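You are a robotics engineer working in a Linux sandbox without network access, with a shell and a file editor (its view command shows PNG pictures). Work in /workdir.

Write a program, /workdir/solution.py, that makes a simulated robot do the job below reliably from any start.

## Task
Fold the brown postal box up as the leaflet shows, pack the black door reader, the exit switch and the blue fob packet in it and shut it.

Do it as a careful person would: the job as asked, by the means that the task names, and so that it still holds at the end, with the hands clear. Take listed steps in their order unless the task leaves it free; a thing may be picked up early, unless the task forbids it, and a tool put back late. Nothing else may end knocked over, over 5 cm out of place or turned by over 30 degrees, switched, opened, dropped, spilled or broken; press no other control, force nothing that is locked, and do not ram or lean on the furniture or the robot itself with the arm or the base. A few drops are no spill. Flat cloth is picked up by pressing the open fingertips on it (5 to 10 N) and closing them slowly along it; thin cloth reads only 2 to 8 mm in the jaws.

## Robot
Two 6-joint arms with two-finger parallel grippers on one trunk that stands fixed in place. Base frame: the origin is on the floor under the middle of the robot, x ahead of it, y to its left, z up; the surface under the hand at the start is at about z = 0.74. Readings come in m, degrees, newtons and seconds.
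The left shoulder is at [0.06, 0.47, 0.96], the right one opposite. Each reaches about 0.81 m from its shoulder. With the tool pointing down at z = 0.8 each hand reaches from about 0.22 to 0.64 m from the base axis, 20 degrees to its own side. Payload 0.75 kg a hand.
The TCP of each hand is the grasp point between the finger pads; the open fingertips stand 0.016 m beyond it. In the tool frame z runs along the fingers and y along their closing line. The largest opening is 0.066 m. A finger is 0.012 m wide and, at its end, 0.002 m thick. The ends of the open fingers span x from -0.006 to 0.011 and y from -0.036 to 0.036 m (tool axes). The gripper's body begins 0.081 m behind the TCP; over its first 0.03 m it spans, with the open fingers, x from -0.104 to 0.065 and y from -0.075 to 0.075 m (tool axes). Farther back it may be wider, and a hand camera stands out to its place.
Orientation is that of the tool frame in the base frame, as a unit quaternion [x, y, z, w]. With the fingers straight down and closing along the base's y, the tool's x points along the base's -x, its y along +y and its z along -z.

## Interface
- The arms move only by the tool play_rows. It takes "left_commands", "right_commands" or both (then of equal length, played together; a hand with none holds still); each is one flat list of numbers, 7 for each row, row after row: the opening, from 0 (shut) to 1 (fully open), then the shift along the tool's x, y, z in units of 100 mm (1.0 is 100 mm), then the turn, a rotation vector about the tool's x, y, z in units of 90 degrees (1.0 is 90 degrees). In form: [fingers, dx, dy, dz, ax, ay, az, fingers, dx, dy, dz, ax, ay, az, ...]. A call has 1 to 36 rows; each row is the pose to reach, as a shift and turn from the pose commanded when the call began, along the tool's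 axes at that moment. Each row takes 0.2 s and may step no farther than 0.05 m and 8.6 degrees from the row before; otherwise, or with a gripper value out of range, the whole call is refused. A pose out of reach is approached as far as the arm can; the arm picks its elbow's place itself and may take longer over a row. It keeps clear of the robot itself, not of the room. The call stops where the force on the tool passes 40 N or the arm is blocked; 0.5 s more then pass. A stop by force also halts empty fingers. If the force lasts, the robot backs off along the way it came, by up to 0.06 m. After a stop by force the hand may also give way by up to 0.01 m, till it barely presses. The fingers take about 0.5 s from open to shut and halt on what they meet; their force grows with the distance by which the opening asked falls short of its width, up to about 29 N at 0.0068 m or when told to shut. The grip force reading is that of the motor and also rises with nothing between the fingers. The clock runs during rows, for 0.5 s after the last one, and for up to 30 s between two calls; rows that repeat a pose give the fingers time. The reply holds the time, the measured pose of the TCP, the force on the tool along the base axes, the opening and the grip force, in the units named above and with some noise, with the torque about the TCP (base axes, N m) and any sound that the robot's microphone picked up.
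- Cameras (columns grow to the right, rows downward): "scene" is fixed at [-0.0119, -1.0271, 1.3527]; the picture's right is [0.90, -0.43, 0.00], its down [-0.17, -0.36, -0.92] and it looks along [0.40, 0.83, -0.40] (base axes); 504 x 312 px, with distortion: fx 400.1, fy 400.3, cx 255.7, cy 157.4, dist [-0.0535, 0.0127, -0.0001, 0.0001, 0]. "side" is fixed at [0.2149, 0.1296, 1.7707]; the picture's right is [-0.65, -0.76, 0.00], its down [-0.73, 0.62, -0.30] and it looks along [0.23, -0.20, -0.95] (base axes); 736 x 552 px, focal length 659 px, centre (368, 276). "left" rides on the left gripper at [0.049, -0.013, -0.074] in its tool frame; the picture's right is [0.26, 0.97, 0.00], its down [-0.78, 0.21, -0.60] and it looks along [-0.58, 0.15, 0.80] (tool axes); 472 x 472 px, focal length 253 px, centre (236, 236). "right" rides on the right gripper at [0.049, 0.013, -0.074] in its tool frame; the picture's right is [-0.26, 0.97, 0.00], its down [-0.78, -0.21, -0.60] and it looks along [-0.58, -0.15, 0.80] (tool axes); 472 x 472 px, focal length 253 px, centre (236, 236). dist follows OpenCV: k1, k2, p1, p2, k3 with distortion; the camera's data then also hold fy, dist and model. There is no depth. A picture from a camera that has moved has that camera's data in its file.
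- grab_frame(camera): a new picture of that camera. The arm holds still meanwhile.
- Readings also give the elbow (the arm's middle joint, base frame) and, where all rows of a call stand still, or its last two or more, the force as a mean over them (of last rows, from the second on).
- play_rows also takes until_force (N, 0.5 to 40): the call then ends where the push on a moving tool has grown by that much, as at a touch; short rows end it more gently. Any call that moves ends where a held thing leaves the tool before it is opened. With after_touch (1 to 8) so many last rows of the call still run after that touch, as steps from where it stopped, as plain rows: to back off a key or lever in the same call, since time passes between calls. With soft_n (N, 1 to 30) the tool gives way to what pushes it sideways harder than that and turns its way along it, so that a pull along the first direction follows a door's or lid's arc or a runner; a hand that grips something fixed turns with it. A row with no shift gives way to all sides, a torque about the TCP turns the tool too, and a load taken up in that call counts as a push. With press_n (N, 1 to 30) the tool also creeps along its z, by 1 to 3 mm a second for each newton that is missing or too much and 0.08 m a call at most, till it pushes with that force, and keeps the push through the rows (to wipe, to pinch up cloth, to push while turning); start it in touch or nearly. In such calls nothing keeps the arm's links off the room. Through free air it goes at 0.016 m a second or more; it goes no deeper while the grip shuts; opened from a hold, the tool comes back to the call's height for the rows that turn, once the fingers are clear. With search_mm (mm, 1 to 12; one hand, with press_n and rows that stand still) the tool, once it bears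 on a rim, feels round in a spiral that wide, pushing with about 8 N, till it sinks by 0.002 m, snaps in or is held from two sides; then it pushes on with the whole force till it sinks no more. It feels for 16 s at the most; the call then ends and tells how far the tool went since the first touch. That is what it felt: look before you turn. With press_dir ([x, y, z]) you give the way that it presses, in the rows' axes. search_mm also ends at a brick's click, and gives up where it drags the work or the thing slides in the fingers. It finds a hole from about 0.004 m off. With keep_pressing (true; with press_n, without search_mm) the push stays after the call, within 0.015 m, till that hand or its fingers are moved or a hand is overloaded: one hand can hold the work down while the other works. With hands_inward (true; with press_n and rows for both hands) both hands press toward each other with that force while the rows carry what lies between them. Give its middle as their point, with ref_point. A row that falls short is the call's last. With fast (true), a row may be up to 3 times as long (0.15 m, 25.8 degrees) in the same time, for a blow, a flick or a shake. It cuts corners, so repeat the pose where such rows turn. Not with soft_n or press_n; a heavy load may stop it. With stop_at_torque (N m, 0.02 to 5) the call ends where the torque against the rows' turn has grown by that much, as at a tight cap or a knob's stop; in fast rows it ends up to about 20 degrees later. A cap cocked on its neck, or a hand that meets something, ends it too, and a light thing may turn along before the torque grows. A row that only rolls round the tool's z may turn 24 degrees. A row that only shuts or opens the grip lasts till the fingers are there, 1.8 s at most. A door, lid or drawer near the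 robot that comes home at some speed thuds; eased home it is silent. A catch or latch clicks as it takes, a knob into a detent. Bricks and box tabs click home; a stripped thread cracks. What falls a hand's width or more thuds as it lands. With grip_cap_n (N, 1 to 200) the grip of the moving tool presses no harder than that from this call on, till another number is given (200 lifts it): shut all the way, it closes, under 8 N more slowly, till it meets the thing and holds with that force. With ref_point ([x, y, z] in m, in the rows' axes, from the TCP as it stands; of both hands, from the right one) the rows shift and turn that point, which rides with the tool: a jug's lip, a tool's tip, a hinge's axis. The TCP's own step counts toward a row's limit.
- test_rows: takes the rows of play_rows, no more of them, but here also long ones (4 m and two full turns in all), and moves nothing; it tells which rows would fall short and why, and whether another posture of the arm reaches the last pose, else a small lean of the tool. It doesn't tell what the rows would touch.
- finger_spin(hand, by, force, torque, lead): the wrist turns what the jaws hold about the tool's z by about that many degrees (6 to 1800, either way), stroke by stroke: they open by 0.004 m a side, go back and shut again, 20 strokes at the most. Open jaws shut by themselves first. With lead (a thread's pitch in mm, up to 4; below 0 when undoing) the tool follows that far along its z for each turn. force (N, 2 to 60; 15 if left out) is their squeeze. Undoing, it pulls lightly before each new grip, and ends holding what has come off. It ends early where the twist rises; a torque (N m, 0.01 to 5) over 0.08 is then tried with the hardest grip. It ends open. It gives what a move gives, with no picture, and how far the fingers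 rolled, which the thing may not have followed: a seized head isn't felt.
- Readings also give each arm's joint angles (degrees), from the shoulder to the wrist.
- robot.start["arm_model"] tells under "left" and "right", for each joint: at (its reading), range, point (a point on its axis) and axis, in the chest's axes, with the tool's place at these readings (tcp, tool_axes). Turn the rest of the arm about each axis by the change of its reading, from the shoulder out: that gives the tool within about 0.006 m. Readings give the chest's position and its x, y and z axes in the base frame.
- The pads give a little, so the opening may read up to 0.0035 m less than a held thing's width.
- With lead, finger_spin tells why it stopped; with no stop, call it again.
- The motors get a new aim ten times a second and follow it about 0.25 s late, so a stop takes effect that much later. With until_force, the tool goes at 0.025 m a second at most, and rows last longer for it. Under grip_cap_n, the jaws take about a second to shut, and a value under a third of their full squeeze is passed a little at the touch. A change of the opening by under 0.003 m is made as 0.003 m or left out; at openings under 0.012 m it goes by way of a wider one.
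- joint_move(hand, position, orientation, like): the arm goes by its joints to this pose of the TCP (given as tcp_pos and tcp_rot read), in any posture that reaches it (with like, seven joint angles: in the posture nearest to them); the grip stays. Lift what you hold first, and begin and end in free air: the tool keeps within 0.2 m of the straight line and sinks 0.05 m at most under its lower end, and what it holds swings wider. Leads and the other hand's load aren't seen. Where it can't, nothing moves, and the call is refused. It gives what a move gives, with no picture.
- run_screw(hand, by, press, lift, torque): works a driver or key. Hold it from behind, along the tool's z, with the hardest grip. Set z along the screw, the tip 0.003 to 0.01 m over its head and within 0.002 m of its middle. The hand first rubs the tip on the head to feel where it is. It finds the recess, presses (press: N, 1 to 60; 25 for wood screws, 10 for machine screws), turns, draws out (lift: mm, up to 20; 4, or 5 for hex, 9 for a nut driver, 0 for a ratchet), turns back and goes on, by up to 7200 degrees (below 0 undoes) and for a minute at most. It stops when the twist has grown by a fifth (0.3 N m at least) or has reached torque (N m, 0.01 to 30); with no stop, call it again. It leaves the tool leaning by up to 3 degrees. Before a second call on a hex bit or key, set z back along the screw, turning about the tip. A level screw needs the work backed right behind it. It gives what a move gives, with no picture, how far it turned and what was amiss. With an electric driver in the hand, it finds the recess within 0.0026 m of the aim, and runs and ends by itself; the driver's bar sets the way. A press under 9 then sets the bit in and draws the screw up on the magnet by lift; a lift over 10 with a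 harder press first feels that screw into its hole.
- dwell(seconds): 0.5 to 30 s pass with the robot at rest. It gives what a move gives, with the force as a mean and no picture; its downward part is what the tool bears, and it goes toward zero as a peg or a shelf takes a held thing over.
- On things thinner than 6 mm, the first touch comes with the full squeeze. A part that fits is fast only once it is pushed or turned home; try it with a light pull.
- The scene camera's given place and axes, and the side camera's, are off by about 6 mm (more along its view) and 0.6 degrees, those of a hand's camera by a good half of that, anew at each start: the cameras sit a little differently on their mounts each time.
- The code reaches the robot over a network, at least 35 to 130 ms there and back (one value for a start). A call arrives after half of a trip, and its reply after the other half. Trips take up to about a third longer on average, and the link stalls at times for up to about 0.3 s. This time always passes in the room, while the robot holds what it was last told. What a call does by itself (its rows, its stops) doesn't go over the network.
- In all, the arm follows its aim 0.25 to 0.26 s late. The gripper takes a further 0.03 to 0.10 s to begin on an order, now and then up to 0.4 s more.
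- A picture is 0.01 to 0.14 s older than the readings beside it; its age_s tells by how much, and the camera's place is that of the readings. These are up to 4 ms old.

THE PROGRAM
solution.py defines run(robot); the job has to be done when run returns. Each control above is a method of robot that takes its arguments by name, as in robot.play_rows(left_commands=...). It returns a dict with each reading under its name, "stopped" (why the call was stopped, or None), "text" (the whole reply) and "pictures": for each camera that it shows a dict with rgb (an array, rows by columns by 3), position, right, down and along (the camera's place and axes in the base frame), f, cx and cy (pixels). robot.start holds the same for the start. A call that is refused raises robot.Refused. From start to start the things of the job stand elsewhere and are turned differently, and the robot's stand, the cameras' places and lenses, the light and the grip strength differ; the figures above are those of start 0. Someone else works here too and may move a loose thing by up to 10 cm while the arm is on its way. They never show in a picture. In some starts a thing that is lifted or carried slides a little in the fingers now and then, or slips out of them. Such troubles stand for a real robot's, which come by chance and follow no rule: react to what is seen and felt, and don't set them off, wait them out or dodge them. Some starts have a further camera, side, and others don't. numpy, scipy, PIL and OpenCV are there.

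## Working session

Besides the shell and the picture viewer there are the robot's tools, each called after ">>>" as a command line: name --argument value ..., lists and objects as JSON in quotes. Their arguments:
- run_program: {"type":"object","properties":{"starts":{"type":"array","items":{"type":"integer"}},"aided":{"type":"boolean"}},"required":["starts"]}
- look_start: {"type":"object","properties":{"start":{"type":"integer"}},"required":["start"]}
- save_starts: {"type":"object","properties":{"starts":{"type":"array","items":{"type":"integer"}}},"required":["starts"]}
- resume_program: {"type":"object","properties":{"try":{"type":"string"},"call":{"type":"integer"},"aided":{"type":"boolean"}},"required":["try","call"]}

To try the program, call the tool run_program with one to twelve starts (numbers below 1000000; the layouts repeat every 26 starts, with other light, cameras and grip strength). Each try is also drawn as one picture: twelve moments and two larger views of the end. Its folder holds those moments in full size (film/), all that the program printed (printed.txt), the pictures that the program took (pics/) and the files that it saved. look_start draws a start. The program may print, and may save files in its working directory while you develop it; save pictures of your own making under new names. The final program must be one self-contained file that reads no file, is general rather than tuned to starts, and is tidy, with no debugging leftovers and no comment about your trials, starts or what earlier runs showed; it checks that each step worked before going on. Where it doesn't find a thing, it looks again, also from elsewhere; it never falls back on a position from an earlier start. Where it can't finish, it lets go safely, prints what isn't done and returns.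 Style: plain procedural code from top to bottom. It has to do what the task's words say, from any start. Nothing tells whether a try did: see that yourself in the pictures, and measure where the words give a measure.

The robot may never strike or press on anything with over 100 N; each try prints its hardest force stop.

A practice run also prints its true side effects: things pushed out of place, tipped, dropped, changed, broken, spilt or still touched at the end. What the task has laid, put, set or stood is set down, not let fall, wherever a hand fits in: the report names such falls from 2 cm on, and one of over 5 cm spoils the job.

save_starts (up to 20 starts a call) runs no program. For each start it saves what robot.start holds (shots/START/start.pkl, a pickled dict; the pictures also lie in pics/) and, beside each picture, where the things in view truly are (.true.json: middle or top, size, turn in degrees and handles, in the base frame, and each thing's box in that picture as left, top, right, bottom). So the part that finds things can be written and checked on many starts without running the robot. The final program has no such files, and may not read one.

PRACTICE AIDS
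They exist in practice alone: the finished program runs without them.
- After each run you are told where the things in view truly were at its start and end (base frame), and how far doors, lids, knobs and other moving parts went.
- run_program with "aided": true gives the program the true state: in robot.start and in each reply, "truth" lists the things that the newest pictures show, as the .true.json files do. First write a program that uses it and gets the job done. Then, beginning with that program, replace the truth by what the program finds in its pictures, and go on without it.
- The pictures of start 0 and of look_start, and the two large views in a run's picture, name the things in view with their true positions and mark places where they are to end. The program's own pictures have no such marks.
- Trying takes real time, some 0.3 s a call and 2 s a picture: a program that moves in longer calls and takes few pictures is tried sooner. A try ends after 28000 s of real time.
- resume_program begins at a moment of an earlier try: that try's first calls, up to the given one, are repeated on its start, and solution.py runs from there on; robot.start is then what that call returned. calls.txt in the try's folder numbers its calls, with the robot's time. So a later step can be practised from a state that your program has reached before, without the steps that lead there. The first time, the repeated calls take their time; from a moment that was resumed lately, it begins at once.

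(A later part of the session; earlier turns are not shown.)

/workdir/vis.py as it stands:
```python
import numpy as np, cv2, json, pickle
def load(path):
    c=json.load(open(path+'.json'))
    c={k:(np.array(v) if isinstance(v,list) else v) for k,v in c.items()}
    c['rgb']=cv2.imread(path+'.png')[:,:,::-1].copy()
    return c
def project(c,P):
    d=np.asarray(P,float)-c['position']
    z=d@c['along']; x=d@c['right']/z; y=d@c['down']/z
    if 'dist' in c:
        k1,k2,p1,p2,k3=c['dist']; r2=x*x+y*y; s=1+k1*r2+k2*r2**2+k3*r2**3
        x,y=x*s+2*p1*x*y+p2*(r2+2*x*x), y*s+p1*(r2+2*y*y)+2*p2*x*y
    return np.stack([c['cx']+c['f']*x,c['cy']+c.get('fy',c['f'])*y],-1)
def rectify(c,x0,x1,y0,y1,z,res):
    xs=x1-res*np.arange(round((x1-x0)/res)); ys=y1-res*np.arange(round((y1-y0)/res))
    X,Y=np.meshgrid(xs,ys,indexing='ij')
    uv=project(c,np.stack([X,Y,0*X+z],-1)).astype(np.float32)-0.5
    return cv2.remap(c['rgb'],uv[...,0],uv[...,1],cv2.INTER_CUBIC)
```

View /workdir/pics/t.png

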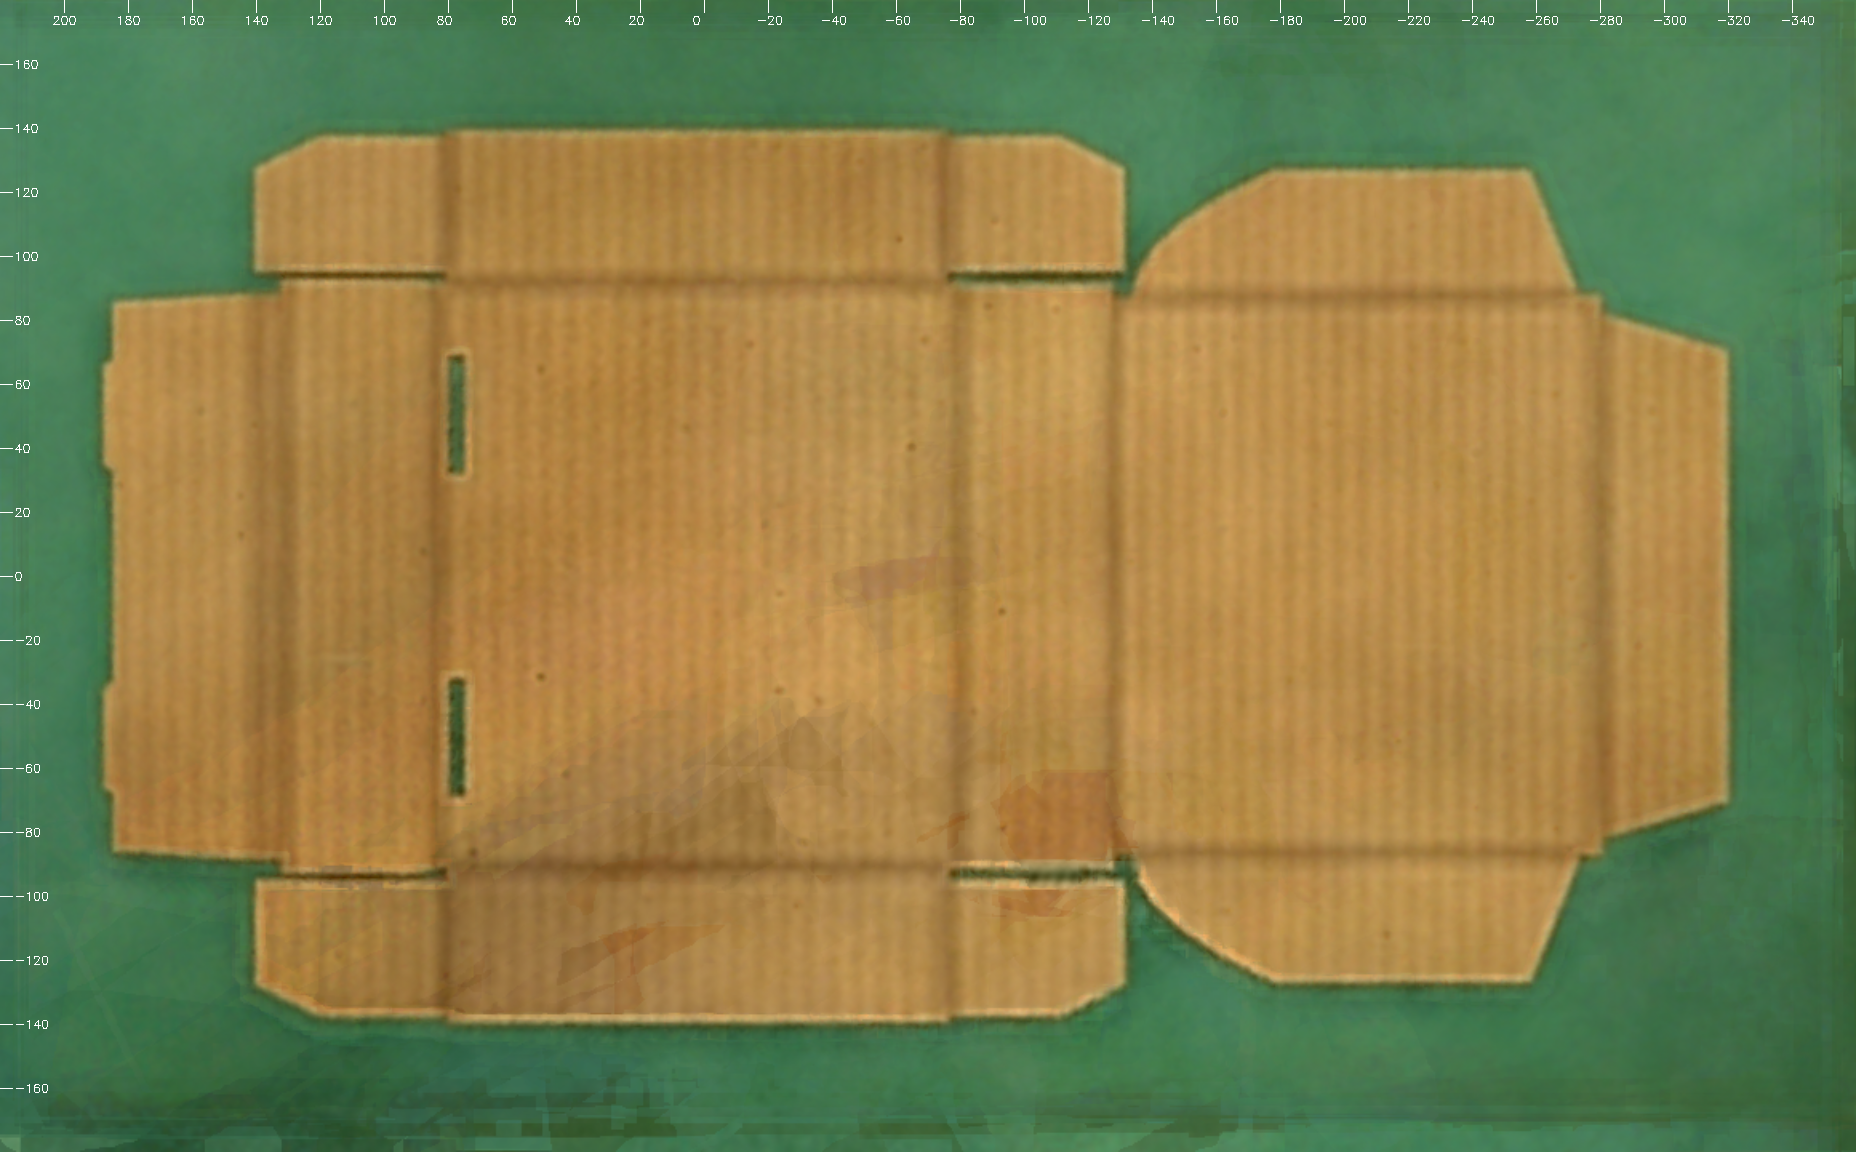

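```bash
cd /workdir
cat > base.py <<'EOF'
import numpy as np, cv2
from scipy.spatial.transform import Rotation as Rot

HANDS = ('left', 'right')
DOWN = np.diag([-1.0, 1.0, -1.0])


def rot(axis, degrees):
    return Rot.from_euler(axis, degrees, degrees=True).as_matrix()


def frame(p=(0, 0, 0), R=np.eye(3)):
    T = np.eye(4)
    T[:3, :3], T[:3, 3] = R, p
    return T


def inv(T):
    return frame(-T[:3, :3].T @ T[:3, 3], T[:3, :3].T)


def apply(T, points):
    return np.asarray(points, float) @ T[:3, :3].T + T[:3, 3]


def rotvec(R):
    return Rot.from_matrix(R).as_rotvec()


def turn(w):
    return Rot.from_rotvec(w).as_matrix()


def read_pose(reply, hand):
    return frame(reply[hand + '_tcp_pos'], Rot.from_quat(reply[hand + '_tcp_rot']).as_matrix())


def blend(A, B, s):
    return frame(A[:3, 3] + s * (B[:3, 3] - A[:3, 3]), A[:3, :3] @ turn(s * rotvec(A[:3, :3].T @ B[:3, :3])))
EOF
cat > dev.py <<'EOF'
import pickle
class Log:
    def __init__(s,robot):
        s.r=robot; s.log=[('start',{},robot.start)]; s.start=robot.start; s.Refused=robot.Refused
    def __getattr__(s,n):
        f=getattr(s.r,n)
        def g(**k):
            r=f(**k); s.log.append((n,k,r)); return r
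        return g
    def note(s,tag,**k): s.log.append(('note',tag,k))
    def save(s): pickle.dump(s.log,open('log.pkl','wb'))
def run(robot):
    L=Log(robot)
    try: main(L)
    finally: L.save()
EOF
cat > mv0.py <<'EOF'
class S: pass
def init(robot):
    S.robot=robot; S.r=robot.start
    S.cmd={h:read_pose(S.r,h) for h in HANDS}
    S.g={h:min(1,S.r[h+'_grip_width']/0.066) for h in HANDS}
    for h in HANDS:
        if S.g[h]<0.05: S.g[h]=0
def go(step=0.03,hold=0,**k):
    paths={h:k.pop(h) for h in HANDS if h in k}
    paths={h:(p if isinstance(p,list) else [p]) for h,p in paths.items()}
    paths={h:[(w if isinstance(w,tuple) else (w,None)) for w in p] for h,p in paths.items()}
    rows={h:[] for h in paths}; cur={h:(S.cmd[h],S.g[h]) for h in paths}
    for i in range(max(len(p) for p in paths.values())):
        n=1; tg={}
        for h,p in paths.items():
            T,g=p[min(i,len(p)-1)]
            if T is None: T=cur[h][0]
            if g is None: g=cur[h][1]
            tg[h]=(T,g); D=inv(cur[h][0])@T
            n=max(n,int(np.ceil(max(np.linalg.norm(D[:3,3])/step,np.degrees(np.linalg.norm(rotvec(D[:3,:3])))/min(8,step*400)))))
        for h in paths:
            rows[h]+=[(blend(cur[h][0],tg[h][0],(j+1)/n),cur[h][1]+(tg[h][1]-cur[h][1])*(j+1)/n) for j in range(n)]
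            cur[h]=tg[h]
    for h in paths: rows[h]+=[rows[h][-1]]*hold
    N=len(next(iter(rows.values())))
    ch=36 if N<=36 else 20
    for a in range(0,N,ch):
        kw={}
        for h in paths:
            o=[]
            for T,g in rows[h][a:a+ch]:
                D=inv(S.cmd[h])@T
                o+=[float(np.clip(g,0,1)),*(D[:3,3]*10),*(rotvec(D[:3,:3])/(np.pi/2))]
            kw[h+'_commands']=[float(x) for x in o]
        S.r=S.robot.play_rows(**kw,**k)
        for h in paths: S.cmd[h],S.g[h]=rows[h][a:a+ch][-1]
        if S.r['stopped']:
            print('stopped',S.r['stopped'])
            for h in paths: S.cmd[h]=read_pose(S.r,h)
            break
        S.robot.note('cmd',**{h:S.cmd[h] for h in HANDS})
    return S.r
def truth(r=None):
    return {t['name'].replace('brown postal box','').strip():t for t in (r or S.r)['truth']}
def grab(c):
    S.r=S.robot.grab_frame(camera=c); return S.r['pictures'][c]
EOF
cat > e1.py <<'EOF'
def main(robot):
    init(robot)
    print(type(robot.start['truth']))
    b=np.array(truth()['']['centre'])
    rng=np.random.default_rng(int(b[0]*1000+b[1]*100))
    for h,sg in (('left',1),('right',-1)):
        o='right' if h=='left' else 'left'
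        go(**{o:frame([0.33,-sg*0.4,1.0],DOWN)})
        for i in range(14):
            p=b+[rng.uniform(-0.12,0.05),(0.03 if sg>0 else -0.19)+rng.uniform(-0.1,0.1),rng.uniform(0.04,0.16)]
            az=np.degrees(np.arctan2(p[1]-sg*0.47,p[0]-0.06))
            tilt=rng.uniform(0,15) if sg>0 else rng.uniform(10,40)
            R=rot('z',az)@rot('y',-tilt)@rot('x',rng.uniform(-15,15))@rot('z',rng.uniform(-70,70))@DOWN
            go(**{h:(frame(p,R),[0,1,0.5][i%3])},hold=2)
            grab(h)
        go(**{h:frame([0.33,sg*0.4,1.0],DOWN)})
EOF
cat base.py dev.py mv0.py e1.py > solution.py
```

```text
(no output)
```

>>> run_program --starts '[4,9]' --aided true

```text
start 4: the program ran to its end; ended at 72 s after 60 calls; force stops 0; side effects: none; picture: runs/004_start4/film.png
truly, at the start (base frame, m): brown postal box middle [0.35, 0.1, 0.741], turned -180.0 degrees; black door reader middle [0.435, -0.419, 0.757], turned -109.0 degrees; brown postal box inside top [0.35, 0.098, 0.743], turned -180.0 degrees; exit switch middle [0.355, -0.392, 0.757], turned -109.0 degrees; blue fob packet middle [0.276, -0.365, 0.756], turned -109.0 degrees; brown postal box back wall middle [0.35, -0.006, 0.741], turned to -0.0 degrees (shut 90.0, open 0.0); brown postal box left back ear middle [0.465, -0.006, 0.741], turned to 0.0 degrees (shut 90.0, open 0.0); brown postal box right back ear middle [0.235, -0.006, 0.741], turned to 0.0 degrees (shut 90.0, open 0.0); brown postal box left side middle [0.466, 0.1, 0.741], turned to 0.0 degrees (shut 90.0, open 0.0); brown postal box right side middle [0.234, 0.1, 0.741], turned to 0.0 degrees (shut 90.0, open 0.0); brown postal box lid middle [0.35, -0.107, 0.741], turned to 0.0 degrees (shut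 90.0, open 0.0); order board middle [0.35, -0.39, 0.744], turned -109.0 degrees; brown postal box front wall middle [0.35, 0.205, 0.741], turned to -0.0 degrees (shut 90.0, open 0.0); brown postal box left lid wing middle [0.455, -0.11, 0.741], turned to 0.0 degrees (shut 90.0, open 0.0); brown postal box right lid wing middle [0.245, -0.11, 0.741], turned to 0.0 degrees (shut 90.0, open 0.0); brown postal box wall top middle [0.35, 0.233, 0.741], turned to -0.0 degrees (shut 90.0, open 0.0)
truly, at the end (base frame, m): brown postal box middle [0.35, 0.1, 0.741], turned -180.0 degrees; black door reader middle [0.435, -0.419, 0.757], turned -109.0 degrees; brown postal box inside top [0.35, 0.098, 0.743], turned -180.0 degrees; exit switch middle [0.355, -0.392, 0.757], turned -109.0 degrees; blue fob packet middle [0.276, -0.365, 0.756], turned -109.0 degrees; order board middle [0.35, -0.39, 0.744], turned -109.0 degrees; brown postal box lid flap middle [0.35, -0.203, 0.741], turned to 0.0 degrees (shut 90.0, open 0.0); brown postal box inner wall middle [0.35, 0.26, 0.741], turned to 0.0 degrees (shut 90.0, open 0.0); brown postal box right lid wing middle [0.245, -0.11, 0.741], turned to 0.0 degrees (shut 90.0, open 0.0); brown postal box lid middle [0.35, -0.107, 0.741], turned to 0.0 degrees (shut 90.0, open 0.0); brown postal box wall top middle [0.35, 0.233, 0.741], turned to -0.0 degrees (shut 90.0, open 0.0); brown postal box front wall middle [0.35, 0.205, 0.741], turned to -0.0 degrees (shut 90.0, open 0.0); brown postal box right front ear middle [0.234, 0.207, 0.741], turned to -0.0 degrees (shut 90.0, open 0.0); brown postal box left lid wing middle [0.455, -0.11, 0.741], turned to 0.0 degrees (shut 90.0, open 0.0); brown postal box left front ear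 middle [0.466, 0.207, 0.741], turned to -0.0 degrees (shut 90.0, open 0.0); brown postal box back wall middle [0.35, -0.006, 0.741], turned to -0.0 degrees (shut 90.0, open 0.0)
truly, parts that move: brown postal box back wall turns from 90 (shut) to 0 (open) degrees: -0 at the start, -0 to -0 on the way, -0 at the end; brown postal box left back ear turns from 90 (shut) to 0 (open) degrees: 0 at the start, 0 to 0 on the way, 0 at the end; brown postal box right back ear turns from 90 (shut) to 0 (open) degrees: 0 at the start, 0 to 0 on the way, 0 at the end; brown postal box left side turns from 90 (shut) to 0 (open) degrees: 0 at the start, 0 to 0 on the way, 0 at the end; brown postal box right side turns from 90 (shut) to 0 (open) degrees: 0 at the start, 0 to 0 on the way, 0 at the end; brown postal box lid turns from 90 (shut) to 0 (open) degrees: 0 at the start, 0 to 0 on the way, 0 at the end; brown postal box front wall turns from 90 (shut) to 0 (open) degrees: -0 at the start, -0 to -0 on the way, -0 at the end; brown postal box left lid wing turns from 90 (shut) to 0 (open) degrees: 0 at the start, 0 to 0 on the way, 0 at the end
<class 'list'>
stopped stopped in row 4 (right hand): the arm was blocked (arm near the robot's body); the commanded pose is now the measured one

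start 9: the program ran to its end; ended at 84 s after 60 calls; force stops 0; side effects: none; picture: runs/004_start9/film.png
truly, at the start (base frame, m): brown postal box middle [0.4, 0.15, 0.741], turned -180.0 degrees; black door reader middle [0.469, -0.346, 0.757], turned -106.0 degrees; brown postal box inside top [0.4, 0.148, 0.743], turned -180.0 degrees; exit switch middle [0.387, -0.323, 0.757], turned -106.0 degrees; blue fob packet middle [0.307, -0.301, 0.756], turned -106.0 degrees; brown postal box back wall middle [0.4, 0.044, 0.741], turned to -0.0 degrees (shut 90.0, open 0.0); brown postal box right back ear middle [0.285, 0.044, 0.741], turned to 0.0 degrees (shut 90.0, open 0.0); brown postal box right side middle [0.284, 0.15, 0.741], turned to 0.0 degrees (shut 90.0, open 0.0); brown postal box lid middle [0.4, -0.057, 0.741], turned to 0.0 degrees (shut 90.0, open 0.0); brown postal box right lid wing middle [0.295, -0.06, 0.741], turned to 0.0 degrees (shut 90.0, open 0.0); order board middle [0.382, -0.322, 0.744], turned -106.0 degrees; brown postal box left back ear middle [0.515, 0.044, 0.741], turned to 0.0 degrees (shut 90.0, open 0.0); brown postal box front wall middle [0.4, 0.255, 0.741], turned to -0.0 degrees (shut 90.0, open 0.0); brown postal box right front ear middle [0.284, 0.257, 0.741], turned to -0.0 degrees (shut 90.0, open 0.0); brown postal box left side middle [0.516, 0.15, 0.741], turned to 0.0 degrees (shut 90.0, open 0.0); brown postal box wall top middle [0.4, 0.283, 0.741], turned to -0.0 degrees (shut 90.0, open 0.0)
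truly, at the end (base frame, m): brown postal box middle [0.4, 0.15, 0.741], turned -180.0 degrees; black door reader middle [0.469, -0.346, 0.757], turned -106.0 degrees; brown postal box inside top [0.4, 0.148, 0.743], turned -180.0 degrees; exit switch middle [0.387, -0.323, 0.757], turned -106.0 degrees; blue fob packet middle [0.307, -0.301, 0.756], turned -106.0 degrees; order board middle [0.382, -0.322, 0.744], turned -106.0 degrees; brown postal box inner wall middle [0.4, 0.31, 0.741], turned to 0.0 degrees (shut 90.0, open 0.0); brown postal box wall top middle [0.4, 0.283, 0.741], turned to -0.0 degrees (shut 90.0, open 0.0); brown postal box right front ear middle [0.284, 0.257, 0.741], turned to -0.0 degrees (shut 90.0, open 0.0); brown postal box front wall middle [0.4, 0.255, 0.741], turned to -0.0 degrees (shut 90.0, open 0.0); brown postal box left front ear middle [0.516, 0.257, 0.741], turned to -0.0 degrees (shut 90.0, open 0.0); brown postal box right side middle [0.284, 0.15, 0.741], turned to 0.0 degrees (shut 90.0, open 0.0); brown postal box lid flap middle [0.4, -0.153, 0.741], turned to 0.0 degrees (shut 90.0, open 0.0); brown postal box left side middle [0.516, 0.15, 0.741], turned to 0.0 degrees (shut 90.0, open 0.0); brown postal box right lid wing middle [0.295, -0.06, 0.741], turned to 0.0 degrees (shut 90.0, open 0.0); brown postal box lid middle [0.4, -0.057, 0.741], turned to 0.0 degrees (shut 90.0, open 0.0)
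truly, parts that move: brown postal box back wall turns from 90 (shut) to 0 (open) degrees: -0 at the start, -0 to -0 on the way, -0 at the end; brown postal box right back ear turns from 90 (shut) to 0 (open) degrees: 0 at the start, 0 to 0 on the way, 0 at the end; brown postal box right side turns from 90 (shut) to 0 (open) degrees: 0 at the start, 0 to 0 on the way, 0 at the end; brown postal box lid turns from 90 (shut) to 0 (open) degrees: 0 at the start, 0 to 0 on the way, 0 at the end; brown postal box right lid wing turns from 90 (shut) to 0 (open) degrees: 0 at the start, 0 to 0 on the way, 0 at the end; brown postal box left back ear turns from 90 (shut) to 0 (open) degrees: 0 at the start, 0 to 0 on the way, 0 at the end; brown postal box front wall turns from 90 (shut) to 0 (open) degrees: -0 at the start, -0 to -0 on the way, -0 at the end; brown postal box right front ear turns from 90 (shut) to 0 (open) degrees: -0 at the start, -0 to -0 on the way, -0 at the end
<class 'list'>
```

```bash
cd /workdir; cat > fit0.py <<'EOF'
from base import *
from vis import project
HALF=[(0,183),(33,183),(35,186),(65,186),(67,183),(86,183),(88.5,136),(88.5,129.5),(92.5,129.5),(92.5,80),(95,80),(95,138.5),(127,138.5),(138,118),(138,78.5),(139.5,78.5),(139.5,-78.5),(138,-78.5),(138,-113),(127,-133.5),(95,-133.5),(95,-79),(90,-79),(90,-130),(87,-130),(87,-136),(98,-139),(110,-150),(120,-165),(127.5,-180),(127.5,-260.5),(88,-275),(88,-282.5),(82,-283),(71,-322),(0,-322)]
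SLOT=[(31.5,72.5),(31.5,78),(69,78),(69,72.5)][::-1]
def edge_pts(poly,closed,step=4):
    P=[];N=[];I=[]
    poly=np.array(poly,float)
    for i in range(len(poly)-(0 if closed else 1)):
        a,b=poly[i],poly[(i+1)%len(poly)]; L=np.linalg.norm(b-a)
        if L<8: continue
        t=(b-a)/L; n=np.array([-t[1],t[0]])
        for s in np.linspace(3,L-3,int(L/step)+1): P.append(a+t*s); N.append(n); I.append(i)
    return np.array(P),np.array(N),np.array(I)
def model():
    P,N,I=edge_pts(HALF,False)
    k=~np.isin(I,[8,10,20,22]); P,N,I=P[k],N[k],I[k]
    P2,N2,I2=edge_pts(SLOT,True)
    P=np.vstack([P,P2]);N=np.vstack([N,N2]);I=np.r_[I,I2+100]
    P=np.vstack([P,P*[-1,1]]);N=np.vstack([N,N*[-1,1]]);I=np.r_[I,I]
    return np.c_[P/1000,0*I],np.c_[N,0*I],I
MP,MN,MI=model()
def camT(c):
    R=np.array([c['right'],c['down'],c['along']]).T
    u,_,v=np.linalg.svd(R)
    return frame(c['position'],u@v)
def proj(c,Q):
    return np.stack([c['cx']+c['f']*Q[...,0]/Q[...,2],c['cy']+c['f']*Q[...,1]/Q[...,2]],-1)
def samp(im,uv):
    sh=uv.shape[:-1]; uv=(uv-0.5).astype(np.float32).reshape(-1,2)
    n=len(uv); m=-(-n//1000)*1000
    uv=np.vstack([uv,np.zeros((m-n,2),np.float32)]).reshape(-1,1000,2)
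    o=cv2.remap(im,uv[...,0],uv[...,1],cv2.INTER_LINEAR,borderMode=cv2.BORDER_CONSTANT,borderValue=np.nan)
    return o.reshape(m,*im.shape[2:])[:n].reshape(*sh,*im.shape[2:])
def fit(c,C,verbose=False):
    # C: camera in box frame (z=0 top of card)
    rgb=c['rgb'].astype(np.float32)
    F=(rgb[...,0]-rgb[...,1]); 
    bright=cv2.GaussianBlur(rgb.max(2),(0,0),1)
    F=F/np.median(bright[bright>70])
    bad=cv2.dilate((bright<65).astype(np.uint8),np.ones((5,5),np.uint8))>0
    F=cv2.GaussianBlur(F,(0,0),0.7); F[bad]=np.nan
    for rng in (40,40,25,15,8,4,3,3):
        W=inv(C)
        P=MP.copy()
        faces=((C[:3,3]-P)*MN).sum(1)>0
        P[faces,2]=-0.003
        Q=apply(W,P); ok=Q[:,2]>0.03
        if rng>8: ok&=MI<100
        Q=Q[ok]; uv=proj(c,Q); t=proj(c,apply(W,P[ok]+np.cross(MN[ok],[0,0,1])*1e-3))-uv
        n=np.stack([t[:,1],-t[:,0]],1); n/=np.linalg.norm(n,axis=1)[:,None]
        n*=np.sign(((proj(c,apply(W,P[ok]+MN[ok]*1e-3))-uv)*n).sum(1))[:,None]
        s=np.arange(-rng-1,rng+1.1,0.5)
        v=samp(F,uv[:,None]+s[None,:,None]*n[:,None])
        g=np.nan_to_num(v[:,:-4]-v[:,4:]); s=s[2:-2]
        j=np.argmax(g*(1-0.3*np.abs(s)/rng),1); i=np.arange(len(j)); j=np.clip(j,1,len(s)-2)
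        a,b,d=g[i,j-1],g[i,j],g[i,j+1]
        off=s[j]+0.5*np.clip(0.5*(a-d)/(a-2*b+d-1e-9),-1,1)
        good=(b>0.12)&(a>0)&(d>0)
        Q,n,off,uv=Q[good],n[good],off[good],uv[good]
        z=Q[:,2:]; a=c['f']/z*np.c_[n,-(n*Q[:,:2]).sum(1)/z[:,0]]
        J=np.c_[a,np.cross(Q,a)]
        x=np.zeros(6)
        for it in range(8):
            r=off-J@x; w=1/(1+(r/(0.3+rng/(2+it)/2))**2)
            x=np.linalg.solve((J*w[:,None]).T@J+np.diag([3e3]*3+[100]*3)*(rng/10)**2,(J*w[:,None]).T@off)
        C=inv(frame(x[:3],turn(x[3:]))@W)
    r=off-J@x
    cov=np.linalg.inv((J*w[:,None]).T@J)*0.25
    return C,dict(n=len(r),rms=np.sqrt(np.mean(np.minimum(r*r,4))),r=r,I=MI[ok][good],uv=uv+n*off[:,None],cov=cov,P=P[ok][good],scale=np.abs((a*(MN[ok][good]@W[:3,:3].T)).sum(1))/1000)
EOF
cat > an1.py <<'EOF'
import pickle,sys
from fit0 import *
np.set_printoptions(precision=1,suppress=True,linewidth=150)
res={}
for run in sys.argv[1:]:
    L=pickle.load(open(run+'/log.pkl','rb'))
    b=[t for t in L[0][2]['truth'] if t['name']=='brown postal box'][0]['centre']
    B=frame([b[0],b[1],0.743])
    for n,k,r in L:
        if n=='note': cmd=r
        if n=='grab_frame':
            h=k['camera']; c=r['pictures'][h]
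            C0=camT(c); C,info=fit(c,inv(B)@C0); C=B@C
            T=read_pose(r,h); Tt=C@inv(C0)@T
            print(h[0],info['n'],'%.2f'%info['rms'],'q',np.delete(r[h+'_joint angles'],2),'dp',(Tt-T)[:3,3]*1000,'dr',np.degrees(rotvec(Tt[:3,:3]@T[:3,:3].T)),'lag',(T-cmd[h])[:3,3]*1000)
            for i,rr,sc in zip(info['I'],info['r'],info['scale']): res.setdefault(i,[]).append(rr/sc)
print({int(i):round(float(np.median(v)),2) for i,v in sorted(res.items())})
EOF
ls runs/004_start4; python3 an1.py runs/004_start4 runs/004_start9
```

```text
calls.txt
film
film.png
log.pkl
pics
printed.txt
solution.pyTraceback (most recent call last):
  File "/workdir/an1.py", line 14, in <module>
    T=read_pose(r,h); Tt=C@inv(C0)@T
  File "/workdir/base.py", line 35, in read_pose
    return frame(reply[hand + '_tcp_pos'], Rot.from_quat(reply[hand + '_tcp_rot']).as_matrix())
                 ~~~~~^^^^^^^^^^^^^^^^^^^
KeyError: 'left_tcp_pos'
```

```bash
cd /workdir; python3 - <<'EOF'
import pickle
L=pickle.load(open('runs/004_start4/log.pkl','rb'))
for n,k,r in L:
    if n=='grab_frame': print(r.keys(), r['text']); break
EOF
sed -i "s/        if n=='note': cmd=r/        if n=='note': cmd=r\n        if n=='play_rows': last=r/; s/T=read_pose(r,h)/T=read_pose(last,h)/; s/np.delete(r\[h/np.delete(last[h/" an1.py
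sed -i "s/S.r=S.robot.grab_frame(camera=c); return S.r\['pictures'\]\[c\]/S.pic=S.robot.grab_frame(camera=c); return S.pic['pictures'][c]/" mv0.py
python3 an1.py runs/004_start4 runs/004_start9
```

```text
dict_keys(['stopped', 'text', 'taken', 'truth', 'pictures']) taken
l 106 0.27 q [ 38.2  13.9 107.1   2.5  49.6 -36.1] dp [2.4 1.  0.3] dr [-1.5  1.4  4.6] lag [-1.7 -1.5 -2.7]
l 167 0.21 q [ 50.6  17.1 109.1  20.1  43.  -43.2] dp [3.9 1.1 2.2] dr [-0.8  2.1  4.6] lag [ 1.  -0.3  5.2]
l 168 0.38 q [ 55.5  17.3 120.6   2.2  40.2 -32.6] dp [2.  1.3 0.4] dr [-0.6  1.2  5. ] lag [ 3.4 -4.   5.5]
l 121 0.34 q [ 49.4   9.7 112.    3.   44.3  57.8] dp [ 5.  5. -0.] dr [-1.   2.6  4.6] lag [-5.4  1.3 -6.2]
l 239 0.29 q [ 49.3  -0.3 125.3  15.9  51.3  37.5] dp [4.1 3.4 0. ] dr [-0.4  2.3  4.6] lag [-0.4 -2.3  0.1]
l 124 0.35 q [ 59.8  15.7 104.3 -17.9  56.6  32.5] dp [4.7 4.2 0.1] dr [-1.2  1.9  4.8] lag [-1.4  2.6  2.8]
l 51 0.41 q [ 45.8  26.6 102.9 -11.5  45.4  65.1] dp [-5.2  8.2  2.8] dr [-2.6  0.2  3.6] lag [-2.8 -1.5  3.3]
l 156 0.22 q [ 51.7  30.2  88.3  16.   58.8 -48.1] dp [3.4 0.4 2.8] dr [-0.5  2.   4.3] lag [0.5 3.1 3.2]
l 127 0.23 q [ 61.9  29.3  81.  -16.2  64.    7.4] dp [ 3.   2.7 -1.6] dr [-1.2  1.3  4.4] lag [1.  3.1 2.6]
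l 37 0.18 q [ 56.   23.2 114.   12.2  31.3  50.6] dp [5.5 5.5 0.3] dr [-0.4  2.2  4.9] lag [-1.4 -1.7 -2. ]
l 125 0.32 q [ 47.3  17.  112.  -14.8  48.6  33.7] dp [ 2.7  5.4 -0.5] dr [-1.3  1.1  4.7] lag [-4.4  1.8 -5.6]
l 104 0.24 q [ 45.5  15.6 125.6   8.9  25.7   4.9] dp [6.6 4.3 0.7] dr [-0.8  1.9  5.1] lag [-1.6 -3.3  0.1]
l 65 0.61 q [ 47.5  26.9  95.4  -3.1  48.3 -37. ] dp [2.1 0.8 0.6] dr [-1.3  1.4  4.4] lag [-0.1  1.9  3. ]
l 141 0.24 q [ 36.3  21.7 115.3  26.7  34.9 -47.2] dp [6.  1.3 1.2] dr [-1.   1.8  4.9] lag [-1.8 -2.8 -1.9]
r 259 0.29 q [  49.1    6.3  145.9  129.9   16.3 -123.1] dp [-2.4  1.1 -5.6] dr [-0.6 -1.5  1.5] lag [ 6.5 -1.7  2.6]
r 145 0.23 q [  51.8   14.4  130.4  176.2    5.7 -144. ] dp [ 0.2  0.7 -6.4] dr [-0.7 -1.1  1.9] lag [-49.8 -46.7  -8.5]
r 164 0.39 q [ 47.5  19.1 115.3  11.6  27.9 -48.6] dp [ 0.2  0.  -4.4] dr [-0.4 -0.8  1.8] lag [-47.1 -43.2  -6.9]
r 35 0.17 q [ 62.4  28.9 108.5   6.   34.3 -19. ] dp [-0.8 -1.8 -3.9] dr [-0.  -0.3  2. ] lag [-64.7 -75.  -15.9]
r 112 0.20 q [ 62.7  32.5 107.7 -21.8  18.9  27.4] dp [-1.7 -1.6 -4. ] dr [-0.5 -0.6  1.9] lag [-69.8 -59.4 -13.9]
r 168 0.29 q [ 57.4  17.4 108.1  23.2  37.5 -80.1] dp [-0.   0.  -5.6] dr [ 0.1 -1.1  1.7] lag [-82.7 -58.4 -25.6]
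r 68 0.30 q [ 45.3   6.9 143.3  26.5  18.5 -69.8] dp [-0.8 -1.2 -4.1] dr [-0.2 -0.7  1.8] lag [-13.7 -77.3 -11. ]
r 232 0.22 q [  47.9   16.2  136.2  121.9    4.3 -169.8] dp [ 0.4 -0.3 -4.2] dr [-0.9 -0.9  1.7] lag [-69.9 -85.1   2.1]
r 242 0.22 q [  48.    16.3  136.2  124.2    4.  -172.1] dp [ 0.9 -0.5 -4.2] dr [-0.8 -0.8  1.7] lag [-87.1 -75.8 -19.2]
r 182 0.33 q [  48.    16.3  137.1  122.8    4.9 -173.9] dp [ 0.8 -0.5 -3.9] dr [-0.8 -0.8  1.7] lag [ 48.5 -54.7 -36.1]
r 133 0.36 q [  48.    16.2  137.1  126.1    4.4 -173.9] dp [ 0.3 -0.3 -4.1] dr [-0.9 -0.8  1.7] lag [-18.9 -94.6 -56.4]
r 262 0.26 q [  47.5   16.2  137.1  115.8    1.9 -163.6] dp [ 0.8 -0.8 -4. ] dr [-0.8 -0.7  1.7] lag [ 28.4 -17.1   1.3]
r 199 0.22 q [  69.6   11.5  122.1  117.2  -12.7 -147. ] dp [ 1.4 -0.3 -4.2] dr [-0.9 -1.1  1.5] lag [-134.9    6.5   13. ]
r 200 0.22 q [ 71.3  14.  129.5  59.2 -10.3 -91. ] dp [ 0.9  0.7 -4.4] dr [-0.7 -1.4  1.5] lag [-162.1   -6.3  -25.5]
l 118 0.33 q [ 40.2  17.1 104.4 -13.3  52.3  63.1] dp [2.5 1.5 2.7] dr [-1.3  1.3  5.3] lag [-3.1 -2.5 -4.3]
l 142 0.25 q [ 26.8  12.3 109.6  13.7  51.7 -13. ] dp [1.1 1.7 3.9] dr [-1.1  1.4  4.9] lag [-3.  -2.7 -4. ]
l 70 0.23 q [ 52.7  31.   88.3 -11.9  51.8  70.8] dp [-0.5  1.8  3.8] dr [-1.5  0.9  5.2] lag [-0.7  2.   1.7]
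l 138 0.54 q [ 54.4  21.3 112.1 -13.8  42.5  -2.9] dp [-1.1  1.6  2.6] dr [-1.5  0.5  5.1] lag [ 2.6  0.6 -2.3]
l 155 0.41 q [ 25.9  13.1 112.2  16.4  50.2  39.4] dp [3.8 2.  4.2] dr [-0.8  2.1  5. ] lag [-4.7 -1.9 -6.7]
l 108 0.20 q [ 43.3  22.7  98.2  16.5  57.9 -60.5] dp [0.5 3.1 5.4] dr [-0.6  1.5  4.9] lag [0.8 2.2 2.3]
l 197 0.43 q [ 50.   10.5 115.9   9.   48.2   1.5] dp [0.4 1.8 3.5] dr [-0.7  1.3  5. ] lag [ 2.3 -0.7 -1. ]
l 203 0.33 q [ 38.2  12.9 127.1  18.9  33.  -54.8] dp [-0.   1.7  3.9] dr [-0.8  1.1  5.3] lag [ 0.6 -5.2  5.2]
l 145 0.21 q [ 44.6  30.1  78.3  10.7  67.5 -26.9] dp [0.7 1.9 5.6] dr [-0.8  1.6  4.7] lag [0.6 1.8 1.4]
l 139 0.40 q [ 37.2  25.2  95.5  -1.4  58.6 -58.6] dp [-2.   1.3  3.4] dr [-1.3  0.2  4.9] lag [-0.9 -5.  -4.7]
l 249 0.35 q [ 46.9  19.7 104.3 -13.   56.3 -31.4] dp [-1.7  1.8  2.4] dr [-1.5  0.1  4.9] lag [ 1.3 -1.5 -3. ]
l 106 0.51 q [ 38.9  13.9 119.9   2.4  37.6  51.5] dp [3.  2.3 5.5] dr [-1.4  1.9  5.5] lag [-1.4 -4.  -1.2]
l 137 0.38 q [ 46.5  15.1 116.9  11.2  46.7  29.8] dp [1.6 1.  4.1] dr [-0.3  1.3  5.2] lag [-0.1  1.5  1.4]
l 152 0.21 q [ 53.4  26.1  98.4 -13.9  52.7  -0.8] dp [-0.9  0.8  3. ] dr [-1.4  0.5  5.1] lag [0.5 1.8 2. ]
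r 148 0.31 q [ 67.1  24.8  95.4 -34.9  32.2 100.2] dp [-13.9  16.    9.5] dr [ 2.8 -0.7  0.6] lag [ 1.3 -5.2 -2.9]
r 111 0.26 q [55.9 41.8 81.6  6.  44.5 23. ] dp [-10.5  11.5   5.5] dr [ 1.3 -1.9 -0.5] lag [-1.6 -1.9 -1.1]
r 125 0.24 q [ 53.7  48.4  61.4 -10.   50.  -32.4] dp [-8.6  7.8  4.3] dr [ 2.  -2.  -0.2] lag [-3.  -1.2 -2. ]
r 113 0.25 q [ 38.1  30.8 100.9  22.8  27.1 -75.4] dp [-8.2  4.8  2.9] dr [ 0.5 -1.6 -0.4] lag [-1.1 -0.2 -7.7]
r 242 0.23 q [ 66.7  17.1 110.7 -43.4  25.2  -0.6] dp [-14.6  10.1   6. ] dr [ 2.7 -0.2  0.9] lag [ 1.4 -2.3 -9.4]
r 215 0.38 q [ 47.4  19.7  95.7   0.2  53.3 -15.7] dp [-9.   8.9  4. ] dr [ 0.8 -2.6 -0.8] lag [-1.7 -2.1 -0.5]
r 129 0.20 q [ 67.9  28.2  94.8 -31.1  28.4  -8.9] dp [-15.3  11.1   4.9] dr [ 2.7 -0.9  0.5] lag [ 1.8 -6.5 -1.9]
r 94 0.28 q [ 53.5  33.4  86.2 -21.8  47.3  41.6] dp [-9.  14.4  4.6] dr [ 2.  -2.1  0.1] lag [-1.1 -1.8 -0.5]
r 149 0.28 q [ 56.4  29.5 104.3  10.5  12.7 -38.4] dp [-12.5   8.7   5.5] dr [ 1.9 -0.9 -0. ] lag [ 4.8 -3.4 -7.3]
r 182 0.17 q [ 64.2  30.7  90.  -18.2  23.4 -12.8] dp [-13.8   9.1   7.6] dr [ 2.5 -0.5  0.4] lag [ 3.3 -5.6 -1.7]
r 70 0.20 q [ 56.4  46.8  66.8 -11.4  46.2  49.1] dp [-12.4  13.6   5.2] dr [ 2.  -2.9  0.1] lag [-1.2 -1.9 -1.5]
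r 146 0.34 q [56.3 33.8 91.7 21.3 40.1  8.9] dp [-9.3  9.4  6.2] dr [ 0.9 -1.4 -0.7] lag [  4.   -3.8 -10.8]
r 28 0.34 q [ 66.   48.7  68.4  -2.4  52.6 -42. ] dp [-8.7  8.4  5.4] dr [ 2.3 -1.4 -1.1] lag [ 4.8 -5.5 -2.7]
r 188 0.31 q [ 44.7  21.5 115.6  23.6  19.2 -31.3] dp [-10.1   9.1   3.9] dr [ 0.9 -1.5 -0.2] lag [-0.6 -0.2 -5.8]
{0: -0.02, 2: -0.07, 4: -0.04, 5: 0.05, 11: 0.02, 12: 0.18, 13: -0.31, 15: 0.07, 17: -0.22, 18: 0.27, 19: -0.28, 25: -0.08, 26: 0.01, 27: 0.03, 28: -0.11, 29: -0.1, 30: -0.02, 33: 0.0, 34: 0.03, 101: 0.35, 103: 0.24}
```

```bash
cd /workdir; cat > kin0.py <<'EOF'
from base import *
IDX=[0,1,3,4,5,6]
class Arm:
    def __init__(s,start,h):
        m=start['arm_model'][h]; c=np.array(start['chest position'])
        s.at=np.radians(np.array(m['at'])[IDX]); s.pt=np.array(m['point'])[IDX]+c; s.ax=np.array(m['axis'])[IDX]
        s.ax/=np.linalg.norm(s.ax,axis=1)[:,None]
        u,_,v=np.linalg.svd(np.array(m['tool_axes']).T)
        s.T0=frame(np.array(m['tcp'])+c,u@v); s.rng=np.radians(np.array(m['range'])[IDX])
    def fk(s,q,full=False):
        T=np.eye(4); P=[];A=[]
        for p,a,d in zip(s.pt,s.ax,q-s.at):
            P.append(apply(T,p)); A.append(T[:3,:3]@a)
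            R=turn(a*d); T=T@frame(p-R@p,R)
        return (T@s.T0,np.array(P),np.array(A)) if full else T@s.T0
    def grav(s,q):
        T,P,A=s.fk(q,True)
        ms=[(1,0.79,P[1]+0.68*(P[2]-P[1])),(2,0.32,P[2]+0.53*(P[3]-P[2])),(3,0.41,P[3]+0.5*(P[4]-P[3])),(4,0.11,P[4]+0.5*(P[5]-P[4])),(5,0.6,apply(T,[-0.024,0,-0.095]))]
        return np.array([sum(A[j]@np.cross(c-P[j],[0,0,-9.81*m]) for k,m,c in ms if k>=j) for j in range(6)])
def qof(r,h): return np.radians(np.array(r[h+'_joint angles'])[IDX])
EOF
cat > an2.py <<'EOF'
import pickle,sys
from fit0 import *
from kin0 import *
from scipy.optimize import least_squares
np.set_printoptions(precision=2,suppress=True,linewidth=170)
for run in sys.argv[1:]:
    L=pickle.load(open(run+'/log.pkl','rb'))
    b=[t for t in L[0][2]['truth'] if t['name']=='brown postal box'][0]['centre']
    B=frame([b[0],b[1],0.743])
    D={'left':[],'right':[]}
    for n,k,r in L:
        if n=='play_rows': last=r
        if n=='grab_frame':
            h=k['camera']; c=r['pictures'][h]
            C0=camT(c); C,info=fit(c,inv(B)@C0); C=B@C
            if info['n']>90: D[h].append((qof(last,h),read_pose(last,h),C0,C,info['cov']))
    for h in D:
        A=Arm(L[0][2],h)
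        print('fk err',np.abs([(A.fk(q)-T)[:3,3]*1000 for q,T,*_ in D[h]]).max(0))
        G=[A.grav(d[0]) for d in D[h]]
        for mode in (0,1,2):
            def res(x,raw=False):
                o=[]
                for (q,T,C0,C,cov),g in zip(D[h],G):
                    dq=x[:6]+(x[12:18]*g if mode>0 else 0)+(x[18:24]*np.tanh(g/0.03) if mode>1 else 0)
                    Cm=A.fk(q+dq)@inv(A.fk(q))@C0@frame(x[6:9],turn(x[9:12]))
                    E=inv(Cm)@C; e=np.r_[E[:3,3],rotvec(E[:3,:3])]
                    if raw:
                        X=inv(C0)@T; o.append(np.r_[((C@X)-(Cm@X))[:3,3]*1000,np.degrees(e[3:])])
                    else: o.append(np.linalg.solve(np.linalg.cholesky(cov+np.diag([3e-4**2]*3+[1e-3**2]*3)),e))
                return np.array(o) if raw else np.r_[np.ravel(o),x[:6]/0.05,x[6:9]/0.003,x[9:12]/0.006,x[12:18]/0.03,x[18:]/0.01]
            x=least_squares(res,np.zeros(24),x_scale=0.01).x
            print(run,h,mode,'rms',np.sqrt((res(x,True)**2).mean(0)),'off',np.degrees(x[:6]),'cam',x[6:9]*1000,np.degrees(x[9:12]))
            if mode: print('      ',np.degrees(x[12:18]),np.degrees(x[18:]))
EOF
python3 an2.py runs/004_start4 runs/004_start9
```

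```text
fk err [0.46 0.3  0.59]
runs/004_start4 left 0 rms [0.94 0.63 0.53 0.22 0.16 0.09] off [-1.19 -0.34  0.49  2.11  0.13  2.31] cam [-0.23  2.62  2.46] [-0.01  0.16  0.11]
runs/004_start4 left 1 rms [0.93 0.57 0.55 0.22 0.15 0.08] off [-1.2  -0.13  0.46  2.11  0.21  2.3 ] cam [-0.25  2.72  2.24] [-0.04  0.15  0.1 ]
       [ 0.   -0.03  0.    0.16 -0.36 -0.25] [0. 0. 0. 0. 0. 0.]
runs/004_start4 left 2 rms [0.91 0.57 0.55 0.22 0.15 0.08] off [-1.21 -0.14  0.45  2.12  0.21  2.29] cam [-0.29  2.73  2.26] [-0.04  0.15  0.1 ]
       [-0.   -0.03  0.   -0.14 -0.35 -0.17] [ 0.   -0.01  0.02  0.05 -0.01 -0.01]
fk err [0.4  0.31 0.59]
runs/004_start4 right 0 rms [0.68 0.58 0.7  0.13 0.13 0.06] off [ 0.16 -0.1   0.14 -0.2  -0.17 -1.72] cam [-0.57 -3.99  2.2 ] [ 0.06 -0.05 -0.05]
runs/004_start4 right 1 rms [0.69 0.57 0.68 0.12 0.14 0.07] off [ 0.16 -0.27  0.07 -0.25 -0.21 -1.66] cam [-0.52 -3.99  2.29] [ 0.04 -0.03 -0.04]
       [-0.    0.03  0.03  0.03 -0.02  0.35] [0. 0. 0. 0. 0. 0.]
runs/004_start4 right 2 rms [0.68 0.58 0.68 0.12 0.14 0.07] off [ 0.18 -0.2   0.06 -0.25 -0.21 -1.65] cam [-0.61 -3.87  2.12] [ 0.02 -0.05 -0.05]
       [-0.    0.03  0.03  0.03 -0.3   0.76] [ 0.   -0.01  0.    0.01  0.09 -0.03]
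fk err [0.64 0.41 0.62]
runs/004_start9 left 0 rms [1.08 0.77 0.6  0.29 0.24 0.13] off [-0.85 -0.39  0.42  1.61 -0.09  3.26] cam [-1.76  1.88 -1.72] [-0.08  0.23  0.15]
runs/004_start9 left 1 rms [1.08 0.67 0.58 0.29 0.24 0.13] off [-0.85  0.15 -0.01  1.59 -0.19  3.27] cam [-1.85  2.13 -2.24] [-0.1   0.2   0.13]
       [-0.   -0.08  0.14  0.02  0.33 -0.92] [0. 0. 0. 0. 0. 0.]
runs/004_start9 left 2 rms [1.08 0.68 0.58 0.29 0.24 0.13] off [-0.85  0.14 -0.    1.59 -0.06  3.27] cam [-1.83  2.13 -2.25] [-0.09  0.2   0.14]
       [ 0.   -0.08  0.14 -0.15  0.32 -0.19] [-0.    0.01 -0.    0.02 -0.14 -0.03]
fk err [0.57 0.56 0.92]
runs/004_start9 right 0 rms [1.08 1.32 1.17 0.12 0.19 0.18] off [ 1.55 -0.87  0.33 -1.95 -1.56  3.24] cam [ 3.41 -4.05 -1.58] [-0.02  0.01  0.05]
runs/004_start9 right 1 rms [1.01 1.27 0.93 0.15 0.18 0.19] off [ 1.49 -1.61  1.24 -1.9  -1.36  3.12] cam [ 3.9  -4.26 -1.04] [0.02 0.01 0.07]
       [ 0.    0.09 -0.26  0.63 -0.69 -0.54] [0. 0. 0. 0. 0. 0.]
runs/004_start9 right 2 rms [0.99 1.26 0.92 0.15 0.18 0.19] off [ 1.5  -1.54  1.18 -1.93 -1.31  3.13] cam [ 3.92 -4.23 -1.04] [0.02 0.02 0.07]
       [-0.    0.09 -0.25  1.13 -0.71 -0.87] [ 0.   -0.06  0.05 -0.08 -0.05 -0.01]
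```

```bash
cd /workdir; python3 - <<'EOF'
import pickle,cv2,numpy as np
L=pickle.load(open('runs/004_start9/log.pkl','rb'))
ims={}
for n,k,r in L:
    if n=='play_rows': last=r
    if n=='grab_frame' and k['camera']=='left':
        w=last['left_grip_width']; ims.setdefault(round(w/0.033),[]).append(r['pictures']['left']['rgb']); print(w,end=' ')
o=[]
for k in (0,1,2):
    m=np.max(ims[k],0).astype(np.float32)
    o.append(cv2.resize((np.clip(m/255,0,1)**0.6*255).astype(np.uint8)[...,::-1],None,fx=1.35,fy=1.35,interpolation=cv2.INTER_CUBIC))
cv2.imwrite('pics/t.png',np.hstack(o))
EOF
```

```text
0.0 0.066 0.0328 0.0 0.066 0.032 0.0 0.066 0.0328 0.0 0.066 0.0328 0.0 0.066 
```

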